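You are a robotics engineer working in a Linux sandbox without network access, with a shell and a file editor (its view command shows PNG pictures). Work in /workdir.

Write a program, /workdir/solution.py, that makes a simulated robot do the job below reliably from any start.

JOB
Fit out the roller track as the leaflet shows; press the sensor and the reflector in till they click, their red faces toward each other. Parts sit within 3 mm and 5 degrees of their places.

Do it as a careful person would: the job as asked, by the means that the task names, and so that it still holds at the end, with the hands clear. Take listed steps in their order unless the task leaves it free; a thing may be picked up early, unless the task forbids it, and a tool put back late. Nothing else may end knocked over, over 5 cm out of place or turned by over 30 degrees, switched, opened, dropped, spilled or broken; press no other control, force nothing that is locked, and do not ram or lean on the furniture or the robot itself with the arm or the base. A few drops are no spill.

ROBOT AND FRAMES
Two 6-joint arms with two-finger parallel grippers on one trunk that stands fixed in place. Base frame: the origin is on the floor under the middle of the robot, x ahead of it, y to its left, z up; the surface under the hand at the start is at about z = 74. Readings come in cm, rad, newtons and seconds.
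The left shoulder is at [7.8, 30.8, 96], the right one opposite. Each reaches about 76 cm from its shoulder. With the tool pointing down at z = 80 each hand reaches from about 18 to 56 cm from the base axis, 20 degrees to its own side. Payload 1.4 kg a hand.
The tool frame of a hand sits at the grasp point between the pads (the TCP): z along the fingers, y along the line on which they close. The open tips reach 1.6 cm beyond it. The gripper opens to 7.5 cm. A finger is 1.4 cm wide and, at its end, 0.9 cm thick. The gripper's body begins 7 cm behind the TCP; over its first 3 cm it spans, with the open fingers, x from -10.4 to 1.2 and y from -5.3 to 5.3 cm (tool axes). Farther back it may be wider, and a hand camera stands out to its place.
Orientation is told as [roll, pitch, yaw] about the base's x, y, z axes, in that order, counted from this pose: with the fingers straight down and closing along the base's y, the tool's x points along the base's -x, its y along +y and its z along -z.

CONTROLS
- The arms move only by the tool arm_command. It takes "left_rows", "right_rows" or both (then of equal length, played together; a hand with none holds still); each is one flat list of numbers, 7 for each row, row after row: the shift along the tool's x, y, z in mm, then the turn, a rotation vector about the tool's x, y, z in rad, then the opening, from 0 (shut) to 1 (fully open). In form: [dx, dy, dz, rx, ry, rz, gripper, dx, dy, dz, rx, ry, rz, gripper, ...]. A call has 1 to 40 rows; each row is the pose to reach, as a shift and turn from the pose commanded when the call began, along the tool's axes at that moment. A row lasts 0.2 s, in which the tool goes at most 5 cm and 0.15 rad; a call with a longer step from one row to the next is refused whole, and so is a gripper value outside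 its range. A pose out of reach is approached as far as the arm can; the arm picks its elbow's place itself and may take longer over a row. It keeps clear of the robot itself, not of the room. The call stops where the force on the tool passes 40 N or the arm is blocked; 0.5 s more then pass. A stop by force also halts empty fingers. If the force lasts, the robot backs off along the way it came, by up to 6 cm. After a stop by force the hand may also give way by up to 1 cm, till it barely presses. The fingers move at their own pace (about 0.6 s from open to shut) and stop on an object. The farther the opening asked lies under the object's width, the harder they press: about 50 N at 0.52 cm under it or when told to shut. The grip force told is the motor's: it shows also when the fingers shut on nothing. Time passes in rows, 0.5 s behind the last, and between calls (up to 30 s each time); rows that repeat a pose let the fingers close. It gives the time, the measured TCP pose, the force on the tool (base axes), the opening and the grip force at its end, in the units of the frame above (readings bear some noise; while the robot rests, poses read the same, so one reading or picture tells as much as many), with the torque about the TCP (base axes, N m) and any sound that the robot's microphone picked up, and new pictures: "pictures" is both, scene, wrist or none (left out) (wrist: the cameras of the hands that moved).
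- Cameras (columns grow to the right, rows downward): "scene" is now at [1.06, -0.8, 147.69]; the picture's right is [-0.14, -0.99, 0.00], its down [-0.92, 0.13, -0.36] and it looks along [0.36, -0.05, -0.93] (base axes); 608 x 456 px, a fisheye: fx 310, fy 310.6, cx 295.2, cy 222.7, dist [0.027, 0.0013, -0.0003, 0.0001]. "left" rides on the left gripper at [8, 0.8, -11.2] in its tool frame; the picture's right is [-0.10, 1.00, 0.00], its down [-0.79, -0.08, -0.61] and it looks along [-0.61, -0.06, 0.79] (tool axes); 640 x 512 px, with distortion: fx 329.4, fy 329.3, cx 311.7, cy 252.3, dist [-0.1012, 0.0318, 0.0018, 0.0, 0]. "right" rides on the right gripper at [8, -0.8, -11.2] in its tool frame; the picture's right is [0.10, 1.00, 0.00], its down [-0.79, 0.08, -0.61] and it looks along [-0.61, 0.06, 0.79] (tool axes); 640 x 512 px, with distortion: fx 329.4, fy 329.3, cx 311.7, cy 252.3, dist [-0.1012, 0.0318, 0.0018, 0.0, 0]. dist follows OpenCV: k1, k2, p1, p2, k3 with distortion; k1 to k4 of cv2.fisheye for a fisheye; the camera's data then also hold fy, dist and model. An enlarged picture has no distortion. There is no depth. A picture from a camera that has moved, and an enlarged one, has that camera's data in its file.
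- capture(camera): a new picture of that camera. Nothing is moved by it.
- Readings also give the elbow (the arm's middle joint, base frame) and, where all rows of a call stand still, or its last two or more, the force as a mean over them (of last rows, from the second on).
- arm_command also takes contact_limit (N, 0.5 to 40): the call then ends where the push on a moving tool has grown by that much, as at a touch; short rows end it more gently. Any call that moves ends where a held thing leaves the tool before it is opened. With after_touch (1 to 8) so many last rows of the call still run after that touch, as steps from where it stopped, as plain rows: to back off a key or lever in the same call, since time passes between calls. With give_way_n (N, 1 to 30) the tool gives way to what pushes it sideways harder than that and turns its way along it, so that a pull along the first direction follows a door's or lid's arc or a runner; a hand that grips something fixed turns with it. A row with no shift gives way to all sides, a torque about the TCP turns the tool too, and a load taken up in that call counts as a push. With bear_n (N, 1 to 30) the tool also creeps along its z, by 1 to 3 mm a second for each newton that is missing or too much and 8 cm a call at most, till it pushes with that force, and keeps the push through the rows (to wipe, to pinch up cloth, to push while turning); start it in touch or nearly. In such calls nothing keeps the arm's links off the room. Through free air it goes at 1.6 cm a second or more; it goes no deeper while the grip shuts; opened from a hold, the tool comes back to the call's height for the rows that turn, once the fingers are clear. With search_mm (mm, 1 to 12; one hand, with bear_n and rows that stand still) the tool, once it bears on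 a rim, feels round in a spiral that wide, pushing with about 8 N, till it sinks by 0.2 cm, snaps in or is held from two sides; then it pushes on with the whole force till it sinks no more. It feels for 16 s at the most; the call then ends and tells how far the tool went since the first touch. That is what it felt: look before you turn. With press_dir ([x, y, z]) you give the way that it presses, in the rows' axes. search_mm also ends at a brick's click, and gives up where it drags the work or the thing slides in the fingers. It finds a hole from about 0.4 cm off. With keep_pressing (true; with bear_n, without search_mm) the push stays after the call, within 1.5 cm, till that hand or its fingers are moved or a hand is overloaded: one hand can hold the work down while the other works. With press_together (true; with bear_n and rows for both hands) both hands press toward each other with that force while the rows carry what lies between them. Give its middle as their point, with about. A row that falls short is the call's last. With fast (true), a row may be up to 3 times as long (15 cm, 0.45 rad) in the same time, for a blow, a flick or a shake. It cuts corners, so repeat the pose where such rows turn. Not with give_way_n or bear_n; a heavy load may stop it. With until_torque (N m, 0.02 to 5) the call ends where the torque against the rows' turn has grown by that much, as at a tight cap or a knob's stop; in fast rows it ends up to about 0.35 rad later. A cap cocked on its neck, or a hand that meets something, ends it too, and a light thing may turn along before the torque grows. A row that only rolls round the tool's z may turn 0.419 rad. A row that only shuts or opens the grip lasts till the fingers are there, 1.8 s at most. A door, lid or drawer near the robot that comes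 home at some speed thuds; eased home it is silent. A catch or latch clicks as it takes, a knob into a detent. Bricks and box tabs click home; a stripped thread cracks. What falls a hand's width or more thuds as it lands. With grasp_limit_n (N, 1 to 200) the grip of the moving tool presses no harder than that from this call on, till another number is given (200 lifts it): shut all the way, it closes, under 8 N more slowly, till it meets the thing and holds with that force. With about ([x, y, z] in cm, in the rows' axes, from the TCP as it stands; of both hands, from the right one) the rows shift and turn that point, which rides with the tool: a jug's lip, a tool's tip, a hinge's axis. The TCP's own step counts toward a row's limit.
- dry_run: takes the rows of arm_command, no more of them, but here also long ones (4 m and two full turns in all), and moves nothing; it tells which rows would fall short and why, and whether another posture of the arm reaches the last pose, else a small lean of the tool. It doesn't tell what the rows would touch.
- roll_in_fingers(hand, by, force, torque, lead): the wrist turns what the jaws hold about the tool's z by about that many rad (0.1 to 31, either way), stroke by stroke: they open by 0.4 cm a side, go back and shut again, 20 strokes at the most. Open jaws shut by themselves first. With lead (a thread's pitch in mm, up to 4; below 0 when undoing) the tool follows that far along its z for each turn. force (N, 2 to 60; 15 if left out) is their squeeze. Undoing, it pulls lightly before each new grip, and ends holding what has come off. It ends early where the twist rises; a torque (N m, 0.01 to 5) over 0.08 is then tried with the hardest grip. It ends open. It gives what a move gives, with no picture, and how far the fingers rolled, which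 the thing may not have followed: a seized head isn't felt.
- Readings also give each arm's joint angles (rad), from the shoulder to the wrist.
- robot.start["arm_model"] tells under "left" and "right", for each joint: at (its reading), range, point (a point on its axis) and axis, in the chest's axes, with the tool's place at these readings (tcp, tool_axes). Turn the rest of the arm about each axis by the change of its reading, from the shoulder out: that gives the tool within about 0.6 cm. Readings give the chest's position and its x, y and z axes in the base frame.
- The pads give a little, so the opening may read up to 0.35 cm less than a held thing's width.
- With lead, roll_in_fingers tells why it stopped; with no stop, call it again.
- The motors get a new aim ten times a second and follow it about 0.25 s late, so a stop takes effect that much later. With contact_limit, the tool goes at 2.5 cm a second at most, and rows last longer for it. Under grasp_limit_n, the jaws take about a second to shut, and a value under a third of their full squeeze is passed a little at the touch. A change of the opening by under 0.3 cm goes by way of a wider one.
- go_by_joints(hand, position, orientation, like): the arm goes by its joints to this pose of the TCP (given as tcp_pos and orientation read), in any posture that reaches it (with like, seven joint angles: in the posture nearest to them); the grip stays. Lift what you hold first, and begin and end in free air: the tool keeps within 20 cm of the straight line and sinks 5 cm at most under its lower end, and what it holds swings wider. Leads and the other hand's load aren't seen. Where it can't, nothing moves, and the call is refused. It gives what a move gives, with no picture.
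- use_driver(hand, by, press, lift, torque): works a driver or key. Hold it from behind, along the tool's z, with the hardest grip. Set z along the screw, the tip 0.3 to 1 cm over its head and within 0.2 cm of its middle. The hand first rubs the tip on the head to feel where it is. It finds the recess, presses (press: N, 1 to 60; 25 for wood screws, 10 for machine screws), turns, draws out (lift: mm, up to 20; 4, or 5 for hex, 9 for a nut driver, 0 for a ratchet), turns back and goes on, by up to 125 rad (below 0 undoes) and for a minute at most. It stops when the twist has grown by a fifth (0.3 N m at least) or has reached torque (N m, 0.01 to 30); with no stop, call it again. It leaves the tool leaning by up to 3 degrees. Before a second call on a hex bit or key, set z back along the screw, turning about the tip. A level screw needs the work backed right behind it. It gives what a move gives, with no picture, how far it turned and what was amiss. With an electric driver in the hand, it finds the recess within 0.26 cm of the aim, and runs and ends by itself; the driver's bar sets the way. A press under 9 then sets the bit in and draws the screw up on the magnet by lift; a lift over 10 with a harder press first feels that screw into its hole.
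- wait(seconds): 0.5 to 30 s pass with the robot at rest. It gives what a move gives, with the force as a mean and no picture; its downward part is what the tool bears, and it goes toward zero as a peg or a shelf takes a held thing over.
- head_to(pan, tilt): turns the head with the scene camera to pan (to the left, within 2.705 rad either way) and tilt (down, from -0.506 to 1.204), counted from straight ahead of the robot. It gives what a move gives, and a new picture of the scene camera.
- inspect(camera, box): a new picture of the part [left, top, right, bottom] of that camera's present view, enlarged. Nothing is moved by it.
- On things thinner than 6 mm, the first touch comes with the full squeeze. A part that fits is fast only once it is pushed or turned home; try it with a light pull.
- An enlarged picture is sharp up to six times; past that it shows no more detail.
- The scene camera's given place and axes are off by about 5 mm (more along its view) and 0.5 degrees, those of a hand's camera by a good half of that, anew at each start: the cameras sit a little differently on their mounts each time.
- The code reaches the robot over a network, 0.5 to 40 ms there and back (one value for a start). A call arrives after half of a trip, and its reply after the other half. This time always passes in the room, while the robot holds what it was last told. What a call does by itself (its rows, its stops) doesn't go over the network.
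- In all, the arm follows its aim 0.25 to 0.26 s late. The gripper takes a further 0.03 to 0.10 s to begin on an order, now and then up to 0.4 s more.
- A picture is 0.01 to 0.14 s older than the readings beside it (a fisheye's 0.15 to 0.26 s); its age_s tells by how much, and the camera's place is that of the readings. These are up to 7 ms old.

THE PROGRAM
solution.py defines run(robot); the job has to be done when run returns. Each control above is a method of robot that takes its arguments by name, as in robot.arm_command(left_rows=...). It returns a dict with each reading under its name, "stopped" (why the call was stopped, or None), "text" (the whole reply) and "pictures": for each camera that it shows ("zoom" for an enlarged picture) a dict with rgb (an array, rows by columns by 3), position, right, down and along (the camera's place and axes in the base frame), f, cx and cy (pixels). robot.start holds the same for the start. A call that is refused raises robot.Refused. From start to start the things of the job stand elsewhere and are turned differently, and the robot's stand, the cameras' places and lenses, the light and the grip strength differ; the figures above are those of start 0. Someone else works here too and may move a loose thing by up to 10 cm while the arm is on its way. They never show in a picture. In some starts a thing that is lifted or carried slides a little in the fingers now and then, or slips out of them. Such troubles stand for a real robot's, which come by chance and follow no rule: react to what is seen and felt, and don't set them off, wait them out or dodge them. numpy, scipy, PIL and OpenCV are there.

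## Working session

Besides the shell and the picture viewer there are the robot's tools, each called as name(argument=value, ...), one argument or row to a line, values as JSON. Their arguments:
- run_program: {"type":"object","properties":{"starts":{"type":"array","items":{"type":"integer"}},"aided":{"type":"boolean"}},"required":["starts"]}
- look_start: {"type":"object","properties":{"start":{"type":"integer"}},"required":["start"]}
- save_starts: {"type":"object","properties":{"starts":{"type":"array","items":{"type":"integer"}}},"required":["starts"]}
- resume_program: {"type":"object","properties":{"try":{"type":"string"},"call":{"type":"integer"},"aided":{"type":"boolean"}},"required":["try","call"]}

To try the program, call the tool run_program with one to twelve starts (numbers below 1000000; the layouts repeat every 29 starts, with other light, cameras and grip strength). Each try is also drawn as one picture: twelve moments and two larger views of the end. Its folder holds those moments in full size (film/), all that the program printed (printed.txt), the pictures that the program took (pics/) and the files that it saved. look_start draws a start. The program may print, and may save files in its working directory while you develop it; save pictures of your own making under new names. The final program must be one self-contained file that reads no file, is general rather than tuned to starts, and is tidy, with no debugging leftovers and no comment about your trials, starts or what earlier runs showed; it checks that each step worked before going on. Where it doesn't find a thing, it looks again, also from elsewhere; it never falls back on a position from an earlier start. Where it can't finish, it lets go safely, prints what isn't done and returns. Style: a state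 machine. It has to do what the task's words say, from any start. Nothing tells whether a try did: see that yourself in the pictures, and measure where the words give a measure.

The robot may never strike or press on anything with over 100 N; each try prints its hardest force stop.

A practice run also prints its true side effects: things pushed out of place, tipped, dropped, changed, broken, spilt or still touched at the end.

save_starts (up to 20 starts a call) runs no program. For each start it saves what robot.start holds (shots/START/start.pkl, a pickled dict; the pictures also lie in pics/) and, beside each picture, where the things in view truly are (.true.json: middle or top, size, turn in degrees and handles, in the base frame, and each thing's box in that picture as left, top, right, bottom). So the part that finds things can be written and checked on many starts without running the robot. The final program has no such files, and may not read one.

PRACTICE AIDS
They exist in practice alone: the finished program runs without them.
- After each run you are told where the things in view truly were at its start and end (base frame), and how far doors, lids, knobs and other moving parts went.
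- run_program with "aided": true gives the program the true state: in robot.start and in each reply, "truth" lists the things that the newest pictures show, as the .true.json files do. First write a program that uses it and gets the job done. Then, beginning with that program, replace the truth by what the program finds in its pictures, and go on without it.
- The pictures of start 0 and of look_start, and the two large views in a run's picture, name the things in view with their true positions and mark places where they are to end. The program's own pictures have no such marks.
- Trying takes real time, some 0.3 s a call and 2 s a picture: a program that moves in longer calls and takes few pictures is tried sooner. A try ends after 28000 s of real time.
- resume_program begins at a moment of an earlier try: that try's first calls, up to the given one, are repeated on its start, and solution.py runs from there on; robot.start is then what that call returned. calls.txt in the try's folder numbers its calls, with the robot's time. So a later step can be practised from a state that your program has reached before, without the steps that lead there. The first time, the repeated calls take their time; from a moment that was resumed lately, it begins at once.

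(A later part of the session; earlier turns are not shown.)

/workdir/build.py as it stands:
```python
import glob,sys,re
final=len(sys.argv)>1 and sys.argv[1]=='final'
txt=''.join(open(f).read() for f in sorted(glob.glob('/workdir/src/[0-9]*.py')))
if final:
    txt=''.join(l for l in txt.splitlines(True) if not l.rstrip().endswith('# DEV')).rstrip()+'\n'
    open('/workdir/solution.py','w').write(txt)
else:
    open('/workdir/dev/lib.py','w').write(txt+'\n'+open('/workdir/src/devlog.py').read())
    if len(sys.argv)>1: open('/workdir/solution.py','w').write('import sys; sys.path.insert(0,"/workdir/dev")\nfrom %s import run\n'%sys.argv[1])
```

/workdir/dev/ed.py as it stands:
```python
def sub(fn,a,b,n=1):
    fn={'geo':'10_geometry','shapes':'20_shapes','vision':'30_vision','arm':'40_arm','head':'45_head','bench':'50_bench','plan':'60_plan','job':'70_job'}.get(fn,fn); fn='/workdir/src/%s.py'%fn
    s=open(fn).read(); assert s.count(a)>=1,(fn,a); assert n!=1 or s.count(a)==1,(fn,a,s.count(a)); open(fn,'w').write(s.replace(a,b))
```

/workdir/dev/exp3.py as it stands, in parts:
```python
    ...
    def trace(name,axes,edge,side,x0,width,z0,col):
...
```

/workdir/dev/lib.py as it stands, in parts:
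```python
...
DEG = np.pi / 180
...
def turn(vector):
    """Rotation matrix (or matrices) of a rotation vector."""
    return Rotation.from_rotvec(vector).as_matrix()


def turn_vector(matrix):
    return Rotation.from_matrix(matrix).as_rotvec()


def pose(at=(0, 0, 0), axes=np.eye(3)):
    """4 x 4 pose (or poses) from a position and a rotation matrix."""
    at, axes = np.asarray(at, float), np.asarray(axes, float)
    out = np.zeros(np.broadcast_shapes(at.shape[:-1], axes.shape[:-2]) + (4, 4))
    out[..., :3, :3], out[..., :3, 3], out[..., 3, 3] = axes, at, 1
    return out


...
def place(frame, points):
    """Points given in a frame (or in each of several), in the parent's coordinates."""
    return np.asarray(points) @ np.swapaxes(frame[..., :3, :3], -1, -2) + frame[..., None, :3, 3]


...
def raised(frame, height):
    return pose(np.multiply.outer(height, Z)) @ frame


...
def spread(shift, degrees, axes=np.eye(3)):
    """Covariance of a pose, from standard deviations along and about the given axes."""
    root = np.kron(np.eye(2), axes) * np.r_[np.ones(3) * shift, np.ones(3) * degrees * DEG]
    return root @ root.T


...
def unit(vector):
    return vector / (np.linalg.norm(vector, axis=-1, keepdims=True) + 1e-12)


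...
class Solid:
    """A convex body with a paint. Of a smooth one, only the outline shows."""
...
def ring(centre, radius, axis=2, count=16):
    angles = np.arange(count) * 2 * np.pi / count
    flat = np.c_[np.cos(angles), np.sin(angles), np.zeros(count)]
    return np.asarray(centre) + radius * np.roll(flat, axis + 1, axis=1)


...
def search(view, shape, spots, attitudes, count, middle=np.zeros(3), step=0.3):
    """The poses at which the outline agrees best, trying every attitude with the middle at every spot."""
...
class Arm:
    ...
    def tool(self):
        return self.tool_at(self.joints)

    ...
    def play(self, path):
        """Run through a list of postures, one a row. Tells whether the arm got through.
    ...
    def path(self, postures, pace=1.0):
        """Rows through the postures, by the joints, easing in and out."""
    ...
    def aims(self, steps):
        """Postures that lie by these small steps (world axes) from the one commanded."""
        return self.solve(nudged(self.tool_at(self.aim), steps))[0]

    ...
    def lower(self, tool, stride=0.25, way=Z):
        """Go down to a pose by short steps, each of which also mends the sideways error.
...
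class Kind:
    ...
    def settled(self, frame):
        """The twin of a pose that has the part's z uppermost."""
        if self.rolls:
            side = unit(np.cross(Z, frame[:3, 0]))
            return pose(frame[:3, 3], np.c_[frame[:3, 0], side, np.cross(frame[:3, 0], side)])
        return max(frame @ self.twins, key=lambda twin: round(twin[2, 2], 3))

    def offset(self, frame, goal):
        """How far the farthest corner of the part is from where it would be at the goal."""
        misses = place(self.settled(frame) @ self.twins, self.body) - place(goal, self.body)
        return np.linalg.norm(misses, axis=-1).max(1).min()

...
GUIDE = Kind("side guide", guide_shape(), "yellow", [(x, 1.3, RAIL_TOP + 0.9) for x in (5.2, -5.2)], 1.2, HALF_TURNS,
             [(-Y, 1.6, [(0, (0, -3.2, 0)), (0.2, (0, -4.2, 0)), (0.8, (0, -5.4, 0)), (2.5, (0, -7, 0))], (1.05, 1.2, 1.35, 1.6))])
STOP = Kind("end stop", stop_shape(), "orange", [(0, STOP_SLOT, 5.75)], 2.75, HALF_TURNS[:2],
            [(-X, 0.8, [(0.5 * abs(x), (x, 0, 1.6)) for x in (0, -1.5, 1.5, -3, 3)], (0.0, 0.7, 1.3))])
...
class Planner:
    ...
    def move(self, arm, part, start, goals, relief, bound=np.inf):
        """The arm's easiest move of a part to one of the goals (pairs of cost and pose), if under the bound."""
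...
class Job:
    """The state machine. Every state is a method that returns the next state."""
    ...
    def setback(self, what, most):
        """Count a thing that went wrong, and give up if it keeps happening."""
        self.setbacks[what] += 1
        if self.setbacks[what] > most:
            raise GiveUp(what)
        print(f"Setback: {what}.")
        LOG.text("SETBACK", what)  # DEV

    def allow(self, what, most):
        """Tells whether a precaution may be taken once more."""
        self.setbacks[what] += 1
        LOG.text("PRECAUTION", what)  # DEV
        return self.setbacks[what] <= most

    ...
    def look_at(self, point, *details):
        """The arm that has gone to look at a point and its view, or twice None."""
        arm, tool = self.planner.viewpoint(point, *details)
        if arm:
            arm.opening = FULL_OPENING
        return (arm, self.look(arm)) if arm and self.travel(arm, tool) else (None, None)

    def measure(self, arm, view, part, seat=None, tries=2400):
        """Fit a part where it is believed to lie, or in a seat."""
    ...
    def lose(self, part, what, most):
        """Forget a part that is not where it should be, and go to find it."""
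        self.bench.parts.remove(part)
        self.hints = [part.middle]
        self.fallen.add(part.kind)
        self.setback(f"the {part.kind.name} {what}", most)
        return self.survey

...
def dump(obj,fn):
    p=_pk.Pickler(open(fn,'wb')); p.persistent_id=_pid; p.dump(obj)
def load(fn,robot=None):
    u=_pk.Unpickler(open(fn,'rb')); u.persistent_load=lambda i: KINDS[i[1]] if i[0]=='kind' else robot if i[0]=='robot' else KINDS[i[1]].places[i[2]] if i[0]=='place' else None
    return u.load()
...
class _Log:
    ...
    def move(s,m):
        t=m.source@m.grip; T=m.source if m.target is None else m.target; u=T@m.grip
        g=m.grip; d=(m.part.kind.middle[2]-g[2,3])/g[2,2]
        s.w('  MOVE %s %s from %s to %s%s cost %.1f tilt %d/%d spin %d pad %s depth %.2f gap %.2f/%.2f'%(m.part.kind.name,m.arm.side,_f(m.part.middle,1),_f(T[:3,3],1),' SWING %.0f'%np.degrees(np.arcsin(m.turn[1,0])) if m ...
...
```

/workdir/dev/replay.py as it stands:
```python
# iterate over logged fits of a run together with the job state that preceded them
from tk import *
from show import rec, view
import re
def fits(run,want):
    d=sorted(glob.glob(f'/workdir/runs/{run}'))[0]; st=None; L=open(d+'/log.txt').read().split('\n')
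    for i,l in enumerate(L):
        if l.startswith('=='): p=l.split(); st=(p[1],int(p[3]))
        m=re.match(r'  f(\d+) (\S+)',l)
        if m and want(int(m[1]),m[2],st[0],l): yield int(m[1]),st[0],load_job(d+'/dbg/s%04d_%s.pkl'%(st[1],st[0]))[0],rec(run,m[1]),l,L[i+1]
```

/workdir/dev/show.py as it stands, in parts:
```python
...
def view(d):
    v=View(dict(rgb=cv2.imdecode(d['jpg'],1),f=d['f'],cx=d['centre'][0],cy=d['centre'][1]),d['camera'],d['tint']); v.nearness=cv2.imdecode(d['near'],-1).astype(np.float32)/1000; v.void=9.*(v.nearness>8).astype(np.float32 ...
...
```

View /workdir/pics/show.png

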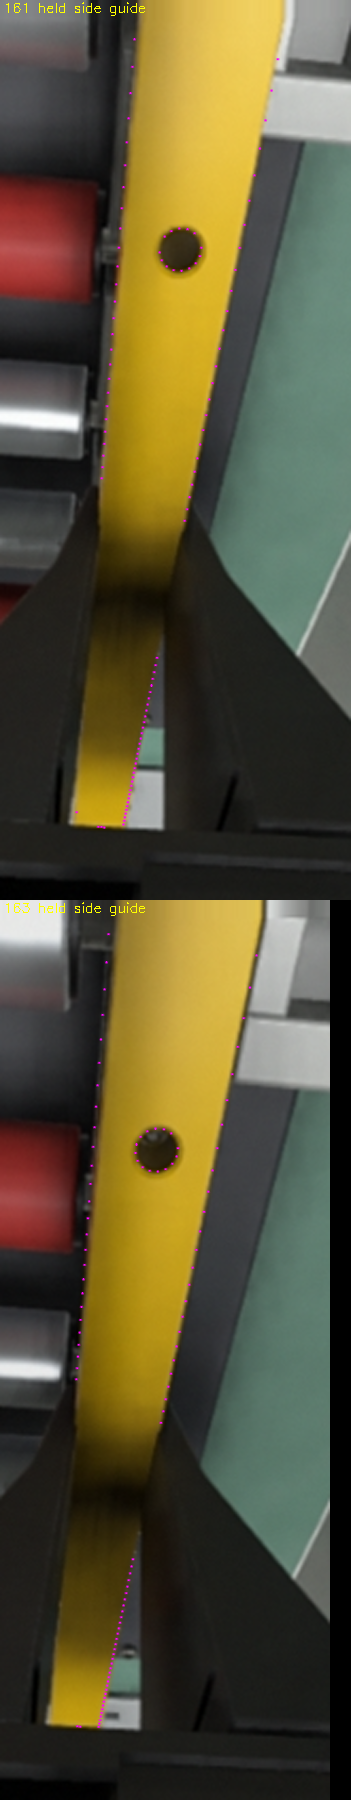

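```bash
cd /workdir; export OMP_NUM_THREADS=1; for d in runs/029_* runs/030_*; do echo -n "$(basename $d | sed 's/_start/ /'): "; awk '/MOVE side guide/{arm=substr($4,1,1); s=1; printf " |%s", arm} /MOVE/ && !/side guide/{s=0} s && /held side/{match($0,/\]\[[^]]*\]/); split(substr($0,RSTART+2,RLENGTH-3),a," "); printf " %s(%s)", a[1], substr($5,3)} s && /# placed/{match($0,/\]\[[^]]*\]/); printf " =>%s", $5}' $d/log.txt | sed 's/\]\[[-0-9.]*//g'; echo; done
cat > dev/g1.py <<'E'
from replay import *
for n,st,job,r,l,nx in fits('030_start42',lambda n,k,s,l:n in(124,159,161,163)):
    v=view(r); P=r['pose'] if isinstance(r,dict) and 'pose' in r else None
    if P is None: print(type(r), r.keys() if isinstance(r,dict) else len(r)); break
    print(l[:100])
    for t in (-2,0,2,4,6):
        c=place(P,np.array([[0,-4.2,0]]))[0]
        s=pose(c,turn(X*t*DEG))@pose(-c)@P
        f=fit(v,GUIDE.shape,s,spread([.3,.3,.3],[1,1,1]),(3,2,2))
        print('   ',t,'e%.2f'%f.edges,np.round(f.pose[:3,3],2),np.round(turn_vector(f.pose[:3,:3])/DEG,1))
E
python dev/g1.py
```

```text
029 2:  |r -0.4(.58) -0.7(.58) -0.3(.60) =>-0.05 |r -0.9(.69) -0.1(.72) -0.1(.71) =>-0.01
029 34:  |r -0.3(.63) -0.1(.62) 0.5(.61) =>-0.03 |r -0.5(.63) 0.2(.64) 0.3(.62) =>-0.03
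029 43:  |r -2.2(.75) -1.8(.81) 0.4(.65) =>0.04 |r |r -4.1(.76) -0.4(.78) 0.2(.77) =>-0.00
029 6:  |r -0.5(.64) -0.3(.65) 0.3(.63) =>0.03 |r -0.4(.63) 0.1(.62) 0.1(.60) =>0.00
029 7:  |r -0.7(.60) 0.3(.60) -0.3(.60) =>0.01 |r -4.2(.78) 0.2(.81) -0.0(.80) =>0.02
029 8:  |r -0.2(.82) -0.3(.83) -0.1(.84) =>-0.03 |r -0.9(.63) 0.0(.63) 0.3(.63) =>-0.00
030 29:  |r 0.5(.63) 0.1(.63) 0.5(.62) =>0.00 |r 0.4(.60) -0.1(.61) -0.1(.63) =>-0.01
030 30:  |r -0.7(.59) 0.1(.62) 0.0(.64) =>0.02 |r -0.9(.82) -0.2(.81) 0.1(.77) =>0.02
030 32:  |r 1.5(.54) 0.1(.58) 1.2(.61) =>0.19 |r 0.3(.60) -0.0(.61) 0.1(.62) =>-0.01
030 33:  |r -0.6(.65) 0.5(.64) 0.2(.62) =>0.00 |r 0.6(.62) -0.1(.62) 0.3(.61) =>0.00
030 38:  |r -1.5(.72) -0.1(.78) -0.3(.78) =>-0.03 |r -3.7(.76) -2.4(.77) 0.4(.78) =>-0.00
030 39:  |r -0.7(.63) -0.1(.63) 0.1(.77) =>0.02 |r -0.5(.84) 0.0(.83) 0.1(.83) =>0.01
030 40:  |r -0.8(.64) -0.0(.64) 0.5(.63) =>0.05 |r -0.7(.83) -0.4(.83) 0.2(.82) =>0.05
030 41:  |r -0.1(.63) -0.2(.63) -0.0(.63) =>0.01 |r 0.2(.61) 0.6(.61) -1.5(.60) =>-0.01
030 42:  |r -3.7(.71) -2.5(.69) -0.4(.75) =>-0.63 |l |l |l 0.5(.80) 0.2(.79) 2.0(.79) =>-0.04 |r -4.2(.73) -0.6(.75) -0.8(.74) =>-0.04
030 60:  |r -0.7(.62) 0.1(.62) -0.4(.62) =>-0.04 |r |r -0.8(.79) -0.1(.80) 0.1(.78) =>0.02
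030 65:  |r -0.7(.63) 0.5(.63) 0.1(.62) =>0.03 |r -0.8(.86) 0.1(.87) 0.2(.85) =>0.00
030 66:  |r -0.8(.82) 0.1(.82) -0.0(.80) =>-0.04 |r -0.4(.65) -1.1(.63) 0.5(.64) =>0.00
  f124 held side guide e0.71 p0.99 s0.45 at[-5.02 1.18 9.26][-3.7 -0.5 0.3] sd[0.015 0.074 0.123]
    -2 e0.55 [-5.05  1.24  9.11] [-4.8 -0.5  0.5]
    0 e0.64 [-5.01  1.21  9.37] [-3.  -0.5  0.2]
    2 e0.64 [-4.98  1.25  9.52] [-1.8 -0.5  0. ]
    4 e0.35 [-4.95  1.17  9.7 ] [-0.3 -0.8 -0.2]
    6 e0.41 [-4.92  1.12  9.9 ] [ 1.3 -0.9 -0.5]
  f159 held side guide e0.73 p0.97 s0.42 at[-5.27 1.23 9.39][-4.2 -1.1 0.7] sd[0.013 0.073 0.107]
    -2 e0.49 [-5.29  1.28  9.3 ] [-5.1 -1.   0.8]
    0 e0.73 [-5.28  1.25  9.37] [-4.1 -1.4  0.7]
    2 e0.58 [-5.23  1.29  9.64] [-2.5 -1.4  0.4]
    4 e0.38 [-5.17  1.26  9.96] [-0.6 -1.6  0.1]
    6 e0.37 [-5.13  1.18 10.16] [ 0.9 -1.8 -0.2]
  f161 held side guide e0.75 p0.95 s0.42 at[-5.33 1.31 8.27][-0.6 0.5 0.1] sd[0.013 0.054 0.073]
    -2 e0.55 [-5.35  1.41  8.15] [-1.4  0.8  0.3]
    0 e0.76 [-5.33  1.34  8.24] [-0.5  0.7  0.1]
    2 e0.64 [-5.28  1.38  8.53] [ 1.4  0.7 -0.2]
    4 e0.35 [-5.24  1.36  8.69] [ 2.9  0.4 -0.5]
    6 e0.38 [-5.21  1.21  8.87] [ 4.5  0.2 -0.8]
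  f163 held side guide e0.74 p0.95 s0.42 at[-5.14 1.11 6.58][-0.8 -0.9 -0.4] sd[0.013 0.054 0.072]
    -2 e0.35 [-5.18  1.13  6.36] [-2.7 -0.8 -0.1]
    0 e0.71 [-5.14  1.12  6.57] [-0.8 -0.8 -0.4]
    2 e0.57 [-5.11  1.19  6.72] [ 0.8 -0.8 -0.7]
    4 e0.39 [-5.09  1.16  6.84] [ 3.3 -0.8 -1.2]
    6 e0.42 [-5.06  1.1   7.02] [ 4.8 -0.8 -1.4]
```

```bash
cd /workdir; export OMP_NUM_THREADS=1; cat > dev/g2.py <<'E'
from replay import *
out=[]
for d in sys.argv[2:]:
  run=os.path.basename(d)
  for n,st,job,r,l,nx in fits(run,lambda n,k,s,l:(s=='check' and k=='part') or s=='verify' and k in('verify','part')):
    v=view(r); P=r['pose']; kind=[k for k in KINDS if k.name in l][0]
    if st=='check':
        if job.move.seat is None: continue
        seat=job.move.seat
    else: seat=min(kind.places,key=lambda s:np.linalg.norm(s[:3,3]-P[:3,3]))
    v.least_paint=.7*(kind is REFLECTOR)
    m=re.search(r'e([\d.]+) p([\d.]+) s([\d.]+)',l); e,p,s=map(float,m.groups())
    S=max(seat@kind.twins,key=lambda t:np.trace(t[:3,:3].T@P[:3,:3]))
    t=fit(v,kind.shape,S,spread([.1 if kind.rolls else .04,.04,.04],.15),(3,2,2))
    sight=unit(v.eye-seat[:3,3])
    miss=min((place(kind.settled(P)@tw,kind.body)-place(seat,kind.body) for tw in kind.twins),key=lambda m:np.abs(m).max())
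    sights=unit(v.eye-place(seat,kind.body)); lat=np.linalg.norm(np.cross(miss,sights),axis=1).max()
    out.append((run,n,st+('H' if 'verify' in l else ''),kind.name,e*p*s**.3,t.merit,kind.offset(P,seat),lat,kind.offset(t.pose,seat),e,t.edges))
pickle.dump(out,open(sys.argv[1],'wb'))
E
(python dev/g2.py /tmp/g2a.pkl runs/027_* runs/029_* & python dev/g2.py /tmp/g2b.pkl runs/030_*; wait); cat > dev/g3.py <<'E'
import pickle,numpy as np
o=pickle.load(open('/tmp/g2a.pkl','rb'))+pickle.load(open('/tmp/g2b.pkl','rb'))
for st in('check','verifyH','verify'):
  for k in ('roller','guide','stop','sensor','reflector'):
    R=[r for r in o if r[2]==st and k in r[3]]
    if not R: continue
    A=np.array([r[4:] for r in R]); q=lambda x,ps:' '.join('%.2f'%v for v in np.percentile(x,ps))
    print(st,k,len(R),'merit',q(A[:,0],[0,5,50]),'| ratio',q(A[:,1]/(A[:,0]+1e-6),[0,5,50]),'| off',q(A[:,2],[50,95,100]),'| lat',q(A[:,3],[50,95,100]),'| tightoff',q(A[:,4],[50,95,100]))
    for r in R:
        if k not in('sensor','reflector') and (r[5]/(r[4]+1e-6)<.8 or r[7]>.3 or r[4]<.3): print('      ',r[0],r[1],'free %.2f tight %.2f off %.2f lat %.2f toff %.2f'%r[4:9])
E
python dev/g3.py
```

```text
check roller 172 merit 0.55 0.61 0.70 | ratio 0.44 0.55 0.97 | off 0.10 0.18 0.36 | lat 0.10 0.16 0.23 | tightoff 0.07 0.12 0.13
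       027_start0 94 free 0.68 tight 0.43 off 0.14 lat 0.14 toff 0.06
       027_start0 119 free 0.69 tight 0.33 off 0.16 lat 0.15 toff 0.06
       027_start11 116 free 0.71 tight 0.48 off 0.15 lat 0.15 toff 0.04
       027_start13 79 free 0.69 tight 0.33 off 0.17 lat 0.16 toff 0.05
       027_start13 104 free 0.73 tight 0.32 off 0.36 lat 0.20 toff 0.08
       027_start13 116 free 0.70 tight 0.41 off 0.13 lat 0.13 toff 0.05
       027_start14 53 free 0.59 tight 0.40 off 0.14 lat 0.14 toff 0.05
       029_start2 39 free 0.69 tight 0.38 off 0.23 lat 0.21 toff 0.06
       029_start2 52 free 0.60 tight 0.45 off 0.14 lat 0.13 toff 0.10
       029_start2 64 free 0.67 tight 0.43 off 0.22 lat 0.19 toff 0.06
       029_start2 103 free 0.61 tight 0.48 off 0.11 lat 0.11 toff 0.07
       029_start2 115 free 0.68 tight 0.34 off 0.14 lat 0.13 toff 0.06
       029_start34 144 free 0.66 tight 0.44 off 0.18 lat 0.17 toff 0.03
       029_start43 67 free 0.70 tight 0.45 off 0.15 lat 0.14 toff 0.03
       029_start43 104 free 0.66 tight 0.48 off 0.16 lat 0.16 toff 0.06
       029_start43 118 free 0.71 tight 0.54 off 0.14 lat 0.14 toff 0.10
       029_start6 26 free 0.63 tight 0.43 off 0.15 lat 0.15 toff 0.05
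       029_start6 111 free 0.65 tight 0.39 off 0.15 lat 0.13 toff 0.04
       029_start7 54 free 0.70 tight 0.37 off 0.18 lat 0.17 toff 0.07
       029_start7 94 free 0.71 tight 0.42 off 0.14 lat 0.14 toff 0.08
       029_start7 132 free 0.66 tight 0.38 off 0.14 lat 0.14 toff 0.05
       029_start8 66 free 0.67 tight 0.41 off 0.14 lat 0.13 toff 0.08
       029_start8 106 free 0.69 tight 0.43 off 0.13 lat 0.12 toff 0.10
       030_start29 64 free 0.71 tight 0.45 off 0.22 lat 0.22 toff 0.05
       030_start30 119 free 0.69 tight 0.48 off 0.14 lat 0.14 toff 0.09
       030_start30 131 free 0.66 tight 0.46 off 0.11 lat 0.11 toff 0.07
       030_start32 54 free 0.65 tight 0.42 off 0.16 lat 0.15 toff 0.04
       030_start32 68 free 0.73 tight 0.44 off 0.15 lat 0.14 toff 0.07
       030_start33 65 free 0.68 tight 0.36 off 0.15 lat 0.14 toff 0.06
       030_start38 71 free 0.71 tight 0.44 off 0.16 lat 0.15 toff 0.09
       030_start39 50 free 0.73 tight 0.46 off 0.15 lat 0.15 toff 0.03
       030_start40 105 free 0.67 tight 0.52 off 0.12 lat 0.11 toff 0.07
       030_start42 116 free 0.66 tight 0.46 off 0.13 lat 0.13 toff 0.11
       030_start60 40 free 0.65 tight 0.42 off 0.15 lat 0.15 toff 0.04
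       030_start60 53 free 0.64 tight 0.42 off 0.23 lat 0.19 toff 0.04
       030_start60 65 free 0.63 tight 0.46 off 0.13 lat 0.13 toff 0.05
       030_start60 104 free 0.67 tight 0.42 off 0.14 lat 0.14 toff 0.07
       030_start60 116 free 0.69 tight 0.52 off 0.23 lat 0.23 toff 0.11
       030_start65 54 free 0.70 tight 0.39 off 0.16 lat 0.15 toff 0.06
       030_start65 94 free 0.71 tight 0.39 off 0.16 lat 0.14 toff 0.09
       030_start65 126 free 0.63 tight 0.41 off 0.14 lat 0.13 toff 0.09
       030_start66 89 free 0.70 tight 0.38 off 0.28 lat 0.21 toff 0.07
       030_start66 114 free 0.71 tight 0.40 off 0.15 lat 0.15 toff 0.09
check guide 49 merit 0.50 0.59 0.73 | ratio 0.14 0.38 0.98 | off 0.09 1.07 1.67 | lat 0.08 0.80 1.27 | tightoff 0.06 0.11 0.16
       030_start42 130 free 0.68 tight 0.11 off 1.48 lat 1.27 toff 0.13
       030_start42 132 free 0.77 tight 0.11 off 1.67 lat 1.02 toff 0.07
       030_start42 165 free 0.68 tight 0.18 off 1.45 lat 1.23 toff 0.16
       030_start42 167 free 0.55 tight 0.29 off 0.47 lat 0.47 toff 0.13
check stop 25 merit 0.46 0.58 0.66 | ratio 0.57 0.78 0.95 | off 0.10 0.64 1.22 | lat 0.08 0.40 0.78 | tightoff 0.05 0.08 0.08
       027_start14 156 free 0.61 tight 0.34 off 1.22 lat 0.78 toff 0.06
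       029_start8 152 free 0.64 tight 0.50 off 0.11 lat 0.08 toff 0.01
       030_start41 147 free 0.67 tight 0.54 off 0.76 lat 0.47 toff 0.02
check sensor 23 merit 0.47 0.51 0.66 | ratio 0.86 0.88 0.97 | off 0.05 0.09 0.14 | lat 0.05 0.08 0.09 | tightoff 0.03 0.06 0.07
check reflector 23 merit 0.35 0.41 0.53 | ratio 0.50 0.60 0.98 | off 0.06 0.10 0.13 | lat 0.06 0.10 0.12 | tightoff 0.05 0.07 0.07
verifyH roller 161 merit 0.44 0.49 0.53 | ratio 0.28 0.35 0.56 | off 0.08 0.15 0.16 | lat 0.08 0.15 0.16 | tightoff 0.07 0.14 0.15
       027_start0 190 free 0.53 tight 0.34 off 0.09 lat 0.09 toff 0.08
       027_start0 191 free 0.55 tight 0.40 off 0.14 lat 0.14 toff 0.13
       027_start0 193 free 0.55 tight 0.40 off 0.08 lat 0.08 toff 0.07
       027_start0 195 free 0.54 tight 0.37 off 0.12 lat 0.12 toff 0.10
       027_start0 196 free 0.52 tight 0.36 off 0.07 lat 0.06 toff 0.05
       027_start0 197 free 0.54 tight 0.40 off 0.06 lat 0.06 toff 0.05
       027_start11 182 free 0.53 tight 0.39 off 0.05 lat 0.04 toff 0.05
       027_start11 184 free 0.53 tight 0.38 off 0.06 lat 0.06 toff 0.05
       027_start11 188 free 0.55 tight 0.43 off 0.06 lat 0.06 toff 0.05
       027_start11 190 free 0.55 tight 0.43 off 0.05 lat 0.05 toff 0.05
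       027_start13 183 free 0.55 tight 0.32 off 0.15 lat 0.15 toff 0.14
       027_start13 184 free 0.53 tight 0.22 off 0.07 lat 0.07 toff 0.04
       027_start13 185 free 0.53 tight 0.22 off 0.09 lat 0.09 toff 0.08
       027_start13 186 free 0.54 tight 0.27 off 0.06 lat 0.06 toff 0.05
       027_start13 187 free 0.54 tight 0.26 off 0.15 lat 0.15 toff 0.12
       027_start13 189 free 0.55 tight 0.25 off 0.13 lat 0.13 toff 0.11
       027_start13 190 free 0.55 tight 0.28 off 0.08 lat 0.08 toff 0.07
       027_start14 213 free 0.51 tight 0.14 off 0.09 lat 0.08 toff 0.08
       027_start14 214 free 0.52 tight 0.21 off 0.08 lat 0.08 toff 0.07
       027_start14 215 free 0.52 tight 0.18 off 0.09 lat 0.09 toff 0.08
       027_start14 216 free 0.50 tight 0.21 off 0.12 lat 0.12 toff 0.08
       027_start14 217 free 0.51 tight 0.22 off 0.08 lat 0.08 toff 0.08
       027_start14 218 free 0.53 tight 0.20 off 0.04 lat 0.04 toff 0.03
       027_start14 220 free 0.52 tight 0.18 off 0.11 lat 0.11 toff 0.10
       029_start2 205 free 0.48 tight 0.16 off 0.09 lat 0.09 toff 0.08
       029_start2 208 free 0.55 tight 0.23 off 0.06 lat 0.06 toff 0.05
       029_start2 209 free 0.55 tight 0.31 off 0.15 lat 0.15 toff 0.14
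       029_start2 210 free 0.50 tight 0.18 off 0.12 lat 0.12 toff 0.10
       029_start2 211 free 0.55 tight 0.23 off 0.05 lat 0.05 toff 0.04
       029_start2 212 free 0.55 tight 0.20 off 0.11 lat 0.11 toff 0.10
       029_start2 213 free 0.55 tight 0.24 off 0.11 lat 0.11 toff 0.10
       029_start43 188 free 0.52 tight 0.16 off 0.10 lat 0.09 toff 0.06
       029_start43 189 free 0.52 tight 0.21 off 0.10 lat 0.10 toff 0.09
       029_start43 190 free 0.49 tight 0.17 off 0.13 lat 0.12 toff 0.11
       029_start43 191 free 0.50 tight 0.18 off 0.08 lat 0.08 toff 0.07
       029_start43 193 free 0.51 tight 0.22 off 0.12 lat 0.12 toff 0.10
       029_start43 194 free 0.51 tight 0.19 off 0.07 lat 0.07 toff 0.06
       029_start43 195 free 0.52 tight 0.20 off 0.13 lat 0.13 toff 0.10
       029_start6 179 free 0.53 tight 0.21 off 0.04 lat 0.03 toff 0.02
       029_start6 180 free 0.54 tight 0.23 off 0.07 lat 0.07 toff 0.06
       029_start6 181 free 0.53 tight 0.20 off 0.12 lat 0.12 toff 0.09
       029_start6 182 free 0.54 tight 0.32 off 0.09 lat 0.09 toff 0.08
       029_start6 185 free 0.55 tight 0.27 off 0.09 lat 0.09 toff 0.08
       029_start6 187 free 0.54 tight 0.26 off 0.10 lat 0.10 toff 0.09
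       029_start6 188 free 0.54 tight 0.23 off 0.08 lat 0.08 toff 0.08
       029_start7 198 free 0.48 tight 0.31 off 0.07 lat 0.07 toff 0.05
       029_start7 199 free 0.54 tight 0.33 off 0.02 lat 0.02 toff 0.01
       029_start7 200 free 0.54 tight 0.35 off 0.13 lat 0.13 toff 0.13
       029_start7 201 free 0.52 tight 0.39 off 0.06 lat 0.05 toff 0.05
       029_start7 202 free 0.54 tight 0.41 off 0.08 lat 0.08 toff 0.07
       030_start29 184 free 0.52 tight 0.34 off 0.09 lat 0.09 toff 0.07
       030_start29 185 free 0.55 tight 0.34 off 0.09 lat 0.09 toff 0.08
       030_start29 188 free 0.54 tight 0.32 off 0.03 lat 0.03 toff 0.03
       030_start29 189 free 0.52 tight 0.29 off 0.07 lat 0.07 toff 0.07
       030_start29 190 free 0.55 tight 0.38 off 0.15 lat 0.15 toff 0.13
       030_start29 192 free 0.55 tight 0.36 off 0.09 lat 0.09 toff 0.08
       030_start29 193 free 0.55 tight 0.32 off 0.12 lat 0.12 toff 0.11
       030_start30 200 free 0.53 tight 0.36 off 0.10 lat 0.09 toff 0.08
       030_start30 202 free 0.54 tight 0.38 off 0.06 lat 0.06 toff 0.04
       030_start30 203 free 0.54 tight 0.42 off 0.05 lat 0.05 toff 0.04
       030_start30 207 free 0.55 tight 0.43 off 0.06 lat 0.06 toff 0.05
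       030_start32 180 free 0.52 tight 0.30 off 0.09 lat 0.08 toff 0.06
       030_start32 183 free 0.52 tight 0.39 off 0.07 lat 0.07 toff 0.06
       030_start32 184 free 0.48 tight 0.22 off 0.13 lat 0.13 toff 0.08
       030_start32 185 free 0.53 tight 0.29 off 0.12 lat 0.12 toff 0.10
       030_start32 188 free 0.52 tight 0.30 off 0.08 lat 0.08 toff 0.06
       030_start32 189 free 0.52 tight 0.29 off 0.08 lat 0.08 toff 0.07
       030_start33 185 free 0.52 tight 0.17 off 0.10 lat 0.10 toff 0.08
       030_start33 186 free 0.54 tight 0.21 off 0.10 lat 0.10 toff 0.09
       030_start33 187 free 0.54 tight 0.20 off 0.07 lat 0.07 toff 0.06
       030_start33 188 free 0.52 tight 0.18 off 0.09 lat 0.08 toff 0.07
       030_start33 189 free 0.54 tight 0.31 off 0.10 lat 0.10 toff 0.08
       030_start33 190 free 0.54 tight 0.24 off 0.11 lat 0.11 toff 0.10
       030_start33 193 free 0.54 tight 0.22 off 0.08 lat 0.08 toff 0.07
       030_start38 190 free 0.53 tight 0.18 off 0.07 lat 0.06 toff 0.06
       030_start38 192 free 0.54 tight 0.21 off 0.06 lat 0.06 toff 0.06
       030_start38 193 free 0.54 tight 0.32 off 0.16 lat 0.16 toff 0.14
       030_start38 194 free 0.53 tight 0.19 off 0.07 lat 0.06 toff 0.05
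       030_start38 195 free 0.54 tight 0.20 off 0.06 lat 0.05 toff 0.05
       030_start38 196 free 0.54 tight 0.20 off 0.06 lat 0.06 toff 0.05
       030_start38 197 free 0.54 tight 0.23 off 0.06 lat 0.06 toff 0.04
       030_start39 166 free 0.52 tight 0.23 off 0.10 lat 0.10 toff 0.10
       030_start39 168 free 0.50 tight 0.21 off 0.06 lat 0.05 toff 0.05
       030_start39 169 free 0.54 tight 0.24 off 0.09 lat 0.09 toff 0.09
       030_start39 170 free 0.54 tight 0.25 off 0.06 lat 0.06 toff 0.04
       030_start39 171 free 0.53 tight 0.26 off 0.10 lat 0.10 toff 0.09
       030_start39 172 free 0.54 tight 0.25 off 0.02 lat 0.02 toff 0.02
       030_start39 173 free 0.54 tight 0.30 off 0.08 lat 0.08 toff 0.07
       030_start40 193 free 0.52 tight 0.30 off 0.11 lat 0.11 toff 0.08
       030_start40 194 free 0.53 tight 0.32 off 0.05 lat 0.04 toff 0.04
       030_start40 195 free 0.55 tight 0.30 off 0.07 lat 0.07 toff 0.06
       030_start40 196 free 0.54 tight 0.31 off 0.06 lat 0.06 toff 0.06
       030_start40 197 free 0.55 tight 0.35 off 0.05 lat 0.05 toff 0.05
       030_start40 198 free 0.54 tight 0.28 off 0.08 lat 0.08 toff 0.08
       030_start41 192 free 0.53 tight 0.24 off 0.10 lat 0.10 toff 0.09
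       030_start41 195 free 0.48 tight 0.17 off 0.08 lat 0.08 toff 0.05
       030_start41 197 free 0.53 tight 0.31 off 0.10 lat 0.10 toff 0.07
       030_start41 198 free 0.52 tight 0.21 off 0.11 lat 0.11 toff 0.08
       030_start41 199 free 0.54 tight 0.23 off 0.10 lat 0.10 toff 0.09
       030_start41 200 free 0.53 tight 0.22 off 0.08 lat 0.08 toff 0.06
       030_start41 201 free 0.54 tight 0.22 off 0.08 lat 0.08 toff 0.07
       030_start42 205 free 0.49 tight 0.21 off 0.09 lat 0.09 toff 0.07
       030_start42 209 free 0.54 tight 0.33 off 0.13 lat 0.13 toff 0.12
       030_start42 210 free 0.46 tight 0.22 off 0.06 lat 0.06 toff 0.04
       030_start42 211 free 0.49 tight 0.19 off 0.13 lat 0.13 toff 0.11
       030_start42 213 free 0.45 tight 0.24 off 0.08 lat 0.08 toff 0.07
       030_start42 214 free 0.51 tight 0.23 off 0.07 lat 0.07 toff 0.07
       030_start42 215 free 0.44 tight 0.23 off 0.02 lat 0.02 toff 0.02
       030_start60 213 free 0.48 tight 0.18 off 0.12 lat 0.12 toff 0.09
       030_start60 214 free 0.54 tight 0.23 off 0.07 lat 0.07 toff 0.06
       030_start60 215 free 0.55 tight 0.32 off 0.14 lat 0.14 toff 0.12
       030_start60 216 free 0.52 tight 0.21 off 0.09 lat 0.09 toff 0.07
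       030_start60 217 free 0.55 tight 0.24 off 0.03 lat 0.03 toff 0.03
       030_start60 218 free 0.55 tight 0.27 off 0.09 lat 0.09 toff 0.09
       030_start60 220 free 0.55 tight 0.26 off 0.15 lat 0.15 toff 0.14
       030_start65 207 free 0.49 tight 0.21 off 0.08 lat 0.08 toff 0.06
       030_start65 208 free 0.54 tight 0.26 off 0.08 lat 0.08 toff 0.07
       030_start65 209 free 0.53 tight 0.24 off 0.08 lat 0.07 toff 0.04
       030_start65 210 free 0.54 tight 0.27 off 0.08 lat 0.07 toff 0.06
       030_start65 211 free 0.54 tight 0.27 off 0.11 lat 0.11 toff 0.11
       030_start65 212 free 0.54 tight 0.35 off 0.08 lat 0.08 toff 0.07
       030_start65 215 free 0.54 tight 0.26 off 0.16 lat 0.16 toff 0.15
       030_start66 213 free 0.50 tight 0.37 off 0.04 lat 0.04 toff 0.02
       030_start66 218 free 0.51 tight 0.31 off 0.10 lat 0.09 toff 0.08
       030_start66 220 free 0.55 tight 0.42 off 0.08 lat 0.08 toff 0.07
verifyH guide 46 merit 0.19 0.71 0.74 | ratio 0.79 0.80 0.92 | off 0.18 0.33 0.39 | lat 0.09 0.13 0.17 | tightoff 0.05 0.07 0.07
       029_start8 189 free 0.72 tight 0.57 off 0.24 lat 0.06 toff 0.03
       030_start42 206 free 0.19 tight 0.19 off 0.20 lat 0.13 toff 0.06
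       030_start66 214 free 0.76 tight 0.60 off 0.22 lat 0.06 toff 0.03
verifyH stop 23 merit 0.57 0.59 0.66 | ratio 0.64 0.64 0.77 | off 0.09 0.12 0.13 | lat 0.09 0.12 0.13 | tightoff 0.04 0.07 0.09
       027_start11 189 free 0.69 tight 0.47 off 0.06 lat 0.05 toff 0.03
       027_start13 188 free 0.68 tight 0.48 off 0.05 lat 0.05 toff 0.04
       027_start14 219 free 0.62 tight 0.47 off 0.09 lat 0.09 toff 0.09
       027_start3 181 free 0.62 tight 0.49 off 0.07 lat 0.07 toff 0.03
       029_start34 226 free 0.63 tight 0.50 off 0.05 lat 0.04 toff 0.01
       029_start7 206 free 0.70 tight 0.50 off 0.04 lat 0.04 toff 0.02
       029_start8 191 free 0.67 tight 0.43 off 0.12 lat 0.12 toff 0.06
       030_start30 206 free 0.67 tight 0.52 off 0.06 lat 0.06 toff 0.02
       030_start32 186 free 0.62 tight 0.48 off 0.09 lat 0.09 toff 0.07
       030_start39 167 free 0.67 tight 0.46 off 0.05 lat 0.05 toff 0.03
       030_start40 201 free 0.69 tight 0.44 off 0.13 lat 0.13 toff 0.05
       030_start41 196 free 0.57 tight 0.44 off 0.11 lat 0.10 toff 0.05
       030_start42 212 free 0.67 tight 0.44 off 0.11 lat 0.10 toff 0.06
       030_start60 222 free 0.70 tight 0.50 off 0.08 lat 0.07 toff 0.04
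       030_start65 216 free 0.70 tight 0.48 off 0.12 lat 0.12 toff 0.06
       030_start66 217 free 0.66 tight 0.45 off 0.10 lat 0.10 toff 0.04
verify guide 1 merit 0.44 0.44 0.44 | ratio 0.33 0.33 0.33 | off 1.45 1.45 1.45 | lat 1.10 1.10 1.10 | tightoff 0.02 0.02 0.02
       030_start42 208 free 0.44 tight 0.15 off 1.45 lat 1.10 toff 0.02
```

```bash
cd /workdir; export OMP_NUM_THREADS=1
cat > dev/e1.py <<'E'
from ed import sub
sub('bench','''    def offset(self, frame, goal):
        """How far the farthest corner of the part is from where it would be at the goal."""
        misses = place(self.settled(frame) @ self.twins, self.body) - place(goal, self.body)
        return np.linalg.norm(misses, axis=-1).max(1).min()
''','''    def offset(self, frame, goal, eye=None):
        """How far the farthest corner of the part is from where it would be at the goal; given an eye, across its sight."""
        misses = place(self.settled(frame) @ self.twins, self.body) - place(goal, self.body)
        if eye is not None:
            misses = np.cross(misses, unit(eye - place(goal, self.body)))
        return np.linalg.norm(misses, axis=-1).max(1).min()

    def sits(self, found, seat, view):
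        """Whether a fit shows the part in this seat."""
        return found.merit > SURE and self.offset(found.pose, seat) < 0.55 and self.offset(found.pose, seat, view.eye) < 0.32
''')
sub('job','''SURE = 0.29
''','')
sub('bench','''# ------------------------------------------------------------------------ parts and the bench

''','''# ------------------------------------------------------------------------ parts and the bench

SURE = 0.29

''')
sub('arm','''    def set_opening(self, width):''','''    def swivel(self, point, angle):
        """Turn to and fro about an upright axis through a point, by up to this angle."""
        share = np.arange(1, 37) / 36
        turns = np.outer(angle * np.sin(6 * np.pi * share) * np.interp(share, [0, 0.6, 1], [0.4, 1, 0.5]), Z)
        return self.play(self.aims(np.c_[np.cross(turns, self.tool[:3, 3] - point), turns]))

    def set_opening(self, width):''')
sub('job','''        arm.lower(raised(tool, -0.25), 0.3)
        seen = self.measure_held(touching=True)
''','''        arm.lower(raised(tool, -0.25), 0.3)
        if kind is GUIDE:
            arm.swivel(place(move.target, GUIDE_HOLES)[0], 2 * DEG)
        seen = self.measure_held(touching=True)
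''')
sub('job','''        """Lower the part. If it lands on the rim, rub it round there lightly."""''','''        """Lower the part. If it lands on the rim, rub it round there lightly.

        A guide's far hole is out of sight, so the guide is swivelled about its near pin.
        """''')
sub('shapes','''    holes = [Solid(*[ring((0, y, z), 0.29) for z in (-0.925, 0.925)], paint="dark") for y in (-10, 10)]''','''    holes = [Solid(*[ring(hole + z * Z, 0.29) for z in (-0.925, 0.925)], paint="dark") for hole in GUIDE_HOLES]''')
sub('shapes','''def guide_shape():''','''GUIDE_HOLES = np.array([-10 * Y, 10 * Y])


def guide_shape():''')
sub('bench','''        for y in (-10, 10):
            core, rim = (place(found.pose, ring((0, y, top), radius, count=8))''','''        for hole in GUIDE_HOLES:
            core, rim = (place(found.pose, ring(hole + top * Z, radius, count=8))''')
sub('job','''        if found.merit < SURE or (move.seat is not None and not fast and part.kind.offset(found.pose, move.seat) > 0.5):
            other, second = self.look_at(part.middle, part, Y * (part.kind is STOP))
            if other:
                view, found = second, self.measure(other, second, part, expected)
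''','''        if found.merit < SURE or (part.kind is STOP and not STOP.sits(found, part.pose, view)):
            view, found = self.second_look(part, expected) or (view, found)
''')
sub('job','''        if move.seat is not None and (fast or part.kind.offset(found.pose, move.seat) < 0.5):''','''        if move.seat is not None and (fast or part.kind.sits(found, move.seat, view)):''')
sub('job','''    def measure_held(self, touching=False):''','''    def second_look(self, part, seat=None):
        """A view of a part from another side and its fit in it, if an arm gets there. Seen edge-on, the stop tells little."""
        arm, view = self.look_at(part.middle, part, part.pose[:3, 1] * (part.kind is STOP))
        return arm and (view, self.measure(arm, view, part, seat))

    def measure_held(self, touching=False):''')
sub('job','''        arm, view = self.look_at(part.middle, part) if self.allow(("seek", part), 2) else (None, None)
        if arm and (found := self.measure(arm, view, part)).merit > SURE:
''','''        _, found = self.allow(("seek", part), 2) and self.second_look(part) or (None, None)
        if found and found.merit > SURE:
''')
sub('job','''        if kind is None:
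            return self.verify
''','''        if kind in (GUIDE, STOP, None) and kind not in self.verified:
            self.verified.add(kind)
            return self.verify
        if kind is None:
            return self.finish
''')
sub('job','''        self.hints, self.ghosts, self.fallen = [], [], set()''','''        self.hints, self.ghosts, self.fallen, self.verified = [], [], set(), set()''')
sub('job','''            if found.merit < 0.2 or part.kind.offset(found.pose, part.seat) > 0.5:
                arm, view = self.look_at(part.middle, part)
                if arm and self.measure(arm, view, part, part.seat).merit < 0.1:
                    return self.lose(part, "has left its place", 2)
        return self.finish
''','''            if found.merit < 1.3 * SURE or not part.kind.sits(found, part.seat, overview):
                view, found = self.second_look(part, part.seat) or (overview, found)
                if not part.kind.sits(found, part.seat, view):
                    self.verified.clear()
                    if found.merit < SURE:
                        return self.lose(part, "has left its place", 3)
                    part.pose, part.seat = part.kind.settled(found.pose), None
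                    self.setback(f"the {part.kind.name} has left its place", 3)
        return self.choose
''')
sub('job','''        """With the hands clear, see that everything still sits in its place."""''','''        """With the hands clear, see that what has been fitted still sits in its place."""''')
E
cd dev && python e1.py && cd .. && python build.py && cat dev/go.py; cat src/45_head.py | sed -n 25,56p
```

```text
import lib,traceback,json,os,glob
def run(robot):
    cfg=json.load(open('/workdir/dev/cfg.json')); L=lib.LOG; L.skip=[lib.KINDS[i] for i in cfg.get('skip',[])]
    robot=L.begin(robot); lib.cv2.setNumThreads(1); L.w("env "+str({k:v for k,v in os.environ.items() if "THREAD" in k}))
    try:
        if cfg.get('resume'):
            fn=glob.glob('/workdir/runs/%s*/dbg/s%04d_%s*.pkl'%tuple(cfg['resume']))[0]; job,name=lib.load_job(fn,robot); L.calls=cfg['resume'][1]
            job.work(getattr(job,name))
        else: lib.run(robot)
    except Exception: L.w(traceback.format_exc()); print(traceback.format_exc()[-600:])
        doubt = spread([1, 1, 0.8], [0.5, 0.5, 2])
        starts = search(view, TRACK, spots, turn(np.outer(headings, Z)), 3, step=0.6)
        rough = max((fit(view, TRACK, start, doubt, (8, 5, 3, 2, 2)) for start in starts), key=lambda found: found.merit).pose
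        view = View(self.enlarge(place(rough, box(12, 22, (0, 7)))), self.camera)
        found = fit_widely(view, TRACK, rough, spread([0.4, 0.4, 0.6], [0.5, 0.5, 1]))
        LOG.fit("track", view, TRACK, found)  # DEV
        if found.edges < 0.45:
            return None
        self.base = inverse(found.pose)
        return pose((*found.pose[:2, 3], BENCH_HEIGHT), turn(Z * turn_vector(found.pose[:3, :3])))

    def find_leaflet(self):
        """The pose of the leaflet that stands behind the track, or None."""
        view = View(self.enlarge(box((10, 32), 24, (0, 27))), self.camera).block([(np.eye(4), TRACK_BULK)])
        spots, headings = lattice(span(9, 22, 0.4), span(-8, 8, 0.4), [0]), span(-8, 8, 1) * DEG
        starts = search(view, LEAFLET, spots, turn(np.outer(headings, Z)), 4, step=0.8)
        doubt = spread([1, 1, 0.05], [0.1, 0.1, 2])
        found = max((fit(view, LEAFLET, start, doubt, (12, 8, 5, 3, 2)) for start in starts), key=lambda found: found.merit)
        LOG.fit("leaflet", view, LEAFLET, found)  # DEV
        return found.pose if found.edges > 0.3 else None

    def overview(self, things):
        """A sharp view of the whole bench, put together from enlarged pieces."""
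        pieces = [self.enlarge(box(12, 14, (0, 2)) + middle) for middle in lattice([-6, 14], [-35, -11, 13, 37], [0])]
        view = View(mosaic(self.wide, pieces), self.camera).block(things)
        found = fit_widely(view, FIXTURES, np.eye(4), spread(0.3, 0.4), count=3)
        if found.edges > 0.3:
            self.base = inverse(found.pose) @ self.base
        view.camera = self.camera
        view.tint = self.tint = view.measure_tint(view.tint) if self.tint is None else self.tint
        return view
```

```bash
cd /workdir; cat > dev/exp.py <<'E'
import lib,go,numpy as np
from lib import *
def run(robot):
    orig=Job.tool_at_target; n=[0]; seen={}
    def t(self):
        T=orig(self); m=self.move
        if m.part.kind is GUIDE and m.seat is not None:
            a=seen.setdefault(id(m),(m,[1.3,-1.3,1.3,-1.3,0,0,0,0][len(seen)]))[1]
            h=place(m.target,GUIDE_HOLES)[0]; T=pose(h,turn(Z*a*DEG))@pose(-h)@T
        return T
    Job.tool_at_target=t
    go.run(robot)
E
echo '{"skip":[0,1,3,4,5]}' > dev/cfg.json; python build.py exp
```

```text
(no output)
```

run_program(
  starts=[41,39],
)

```text
start 41: the program ran to its end; ended at 1483 s after 653 calls; force stops 0; side effects: none; picture: runs/031_start41/film.png
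truly, at the start (base frame, cm): steel roller middle [50.4, 5.9, 75.1], turned -180.0 degrees; steel roller middle [35.5, 29.2, 75.7], turned -90.0 degrees; brake roller middle [26.5, 7.3, 75.1], turned -177.0 degrees; steel roller middle [42.0, 35.5, 75.1], turned 65.0 degrees; steel roller middle [37.4, 10.0, 75.4], turned 62.0 degrees; brake roller middle [62.0, 15.6, 75.1], turned -130.0 degrees; steel roller middle [47.9, 24.4, 75.7], turned -90.0 degrees; side guide middle [44.7, -36.9, 74.9], turned -4.0 degrees; side guide middle [49.4, -42.8, 74.9], turned 2.0 degrees; end stop middle [49.7, -49.8, 77.6], turned -90.0 degrees; light sensor middle [61.1, -50.1, 76.1], turned 53.0 degrees; reflector middle [32.1, -42.4, 76.4], turned -68.0 degrees; blanking block middle [23.5, -75.0, 75.7], turned -90.0 degrees; pallet box middle [35.5, 45.6, 75.8], turned -90.0 degrees; solenoid valve middle [33.5, -79.0, 76.3], turned -90.0 degrees; leaflet middle [63.6, -12.5, 87.3], turned -90.0 degrees
truly, at the end (base frame, cm): steel roller middle [50.4, 5.9, 75.1], turned -180.0 degrees; steel roller middle [35.5, 29.2, 75.7], turned -90.0 degrees; brake roller middle [26.5, 7.3, 75.1], turned -177.0 degrees; steel roller middle [42.0, 35.5, 75.1], turned 65.0 degrees; steel roller middle [37.4, 10.0, 75.4], turned 62.0 degrees; brake roller middle [62.0, 15.6, 75.1], turned -130.0 degrees; steel roller middle [47.9, 24.4, 75.7], turned -90.0 degrees; side guide middle [44.9, -10.0, 80.4], turned 90.0 degrees; side guide middle [34.3, -10.1, 81.1], turned 91.0 degrees; end stop middle [49.7, -49.8, 77.6], turned -90.0 degrees; light sensor middle [61.1, -50.1, 76.1], turned 53.0 degrees; reflector middle [32.1, -42.4, 76.4], turned -68.0 degrees; solenoid valve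 middle [13.5, -75.0, 76.3], turned -90.0 degrees; blanking block middle [23.5, -75.0, 75.7], turned -90.0 degrees; solenoid valve middle [13.5, -83.0, 76.3], turned -90.0 degrees; pallet box middle [35.5, 56.0, 75.8], turned -90.0 degrees
Setback: the side guide did not go in.
Setback: the side guide did not go in.
Setback: the side guide did not go in.
Setback: the side guide did not go in.
Setback: the side guide did not go in.
Setback: the side guide did not go in.
Setback: the side guide did not go in.
Setback: the side guide did not go in.
Setback: the side guide did not go in.
Setback: the side guide did not go in.
Setback: the side guide did not go in.
Setback: the side guide did not go in.
Setback: the side guide does not sit right.
Setback: the side guide did not go in.
Setback: the side guide did not go in.
Setback: the side guide did not go in.
Setback: the side guide did not go in.
Setback: the side guide does not sit right.
Giving up: the side guide did not go in.
Not fitted: 2 x brake roller, 5 x steel roller, 1 x side guide, 1 x end stop, 1 x sensor, 1 x reflector.

start 39: the program ran to its end; ended at 289 s after 144 calls; force stops 0; side effects: none; picture: runs/031_start39/film.png
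truly, at the start (base frame, cm): steel roller middle [48.9, 24.7, 75.7], turned -80.0 degrees; steel roller middle [45.9, 19.8, 75.1], turned -106.0 degrees; brake roller middle [55.2, 3.0, 75.1], turned -6.0 degrees; steel roller middle [67.1, 30.2, 75.1], turned -174.0 degrees; steel roller middle [63.1, 42.9, 75.1], turned 25.0 degrees; brake roller middle [31.9, 35.7, 75.1], turned -7.0 degrees; steel roller middle [49.5, 44.4, 75.1], turned 102.0 degrees; side guide middle [47.4, -25.6, 74.9], turned -1.0 degrees; side guide middle [56.3, -32.5, 74.9], turned -2.0 degrees; end stop middle [54.7, -39.8, 77.6], turned -90.0 degrees; light sensor middle [32.8, -34.2, 76.1], turned 85.0 degrees; reflector middle [47.4, -21.9, 76.4], turned -162.0 degrees; pallet box middle [40.5, 55.6, 75.8], turned -90.0 degrees; leaflet middle [68.8, -1.0, 87.3], turned -90.0 degrees; pallet box middle [40.5, 60.8, 75.8], turned -90.0 degrees
truly, at the end (base frame, cm): steel roller middle [48.9, 24.7, 75.7], turned -80.0 degrees; steel roller middle [45.9, 19.8, 75.1], turned -106.0 degrees; brake roller middle [55.2, 3.0, 75.1], turned -6.0 degrees; steel roller middle [67.1, 30.2, 75.1], turned -174.0 degrees; steel roller middle [63.1, 42.9, 75.1], turned 25.0 degrees; brake roller middle [31.9, 35.7, 75.1], turned -7.0 degrees; steel roller middle [49.5, 44.4, 75.1], turned 102.0 degrees; side guide middle [39.5, 0.1, 80.4], turned 90.0 degrees; side guide middle [49.9, 0.0, 80.4], turned 90.0 degrees; end stop middle [54.7, -39.8, 77.6], turned -90.0 degrees; light sensor middle [32.8, -34.2, 76.1], turned 85.0 degrees; reflector middle [47.4, -21.9, 76.4], turned -162.0 degrees; solenoid valve middle [18.5, -65.0, 76.3], turned -90.0 degrees; solenoid valve middle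 [18.5, -73.0, 76.3], turned -90.0 degrees; blanking block middle [28.5, -65.0, 75.7], turned -90.0 degrees; solenoid valve middle [28.5, -73.0, 76.3], turned -90.0 degrees
Not fitted: 2 x brake roller, 5 x steel roller, 1 x end stop, 1 x sensor, 1 x reflector.
```

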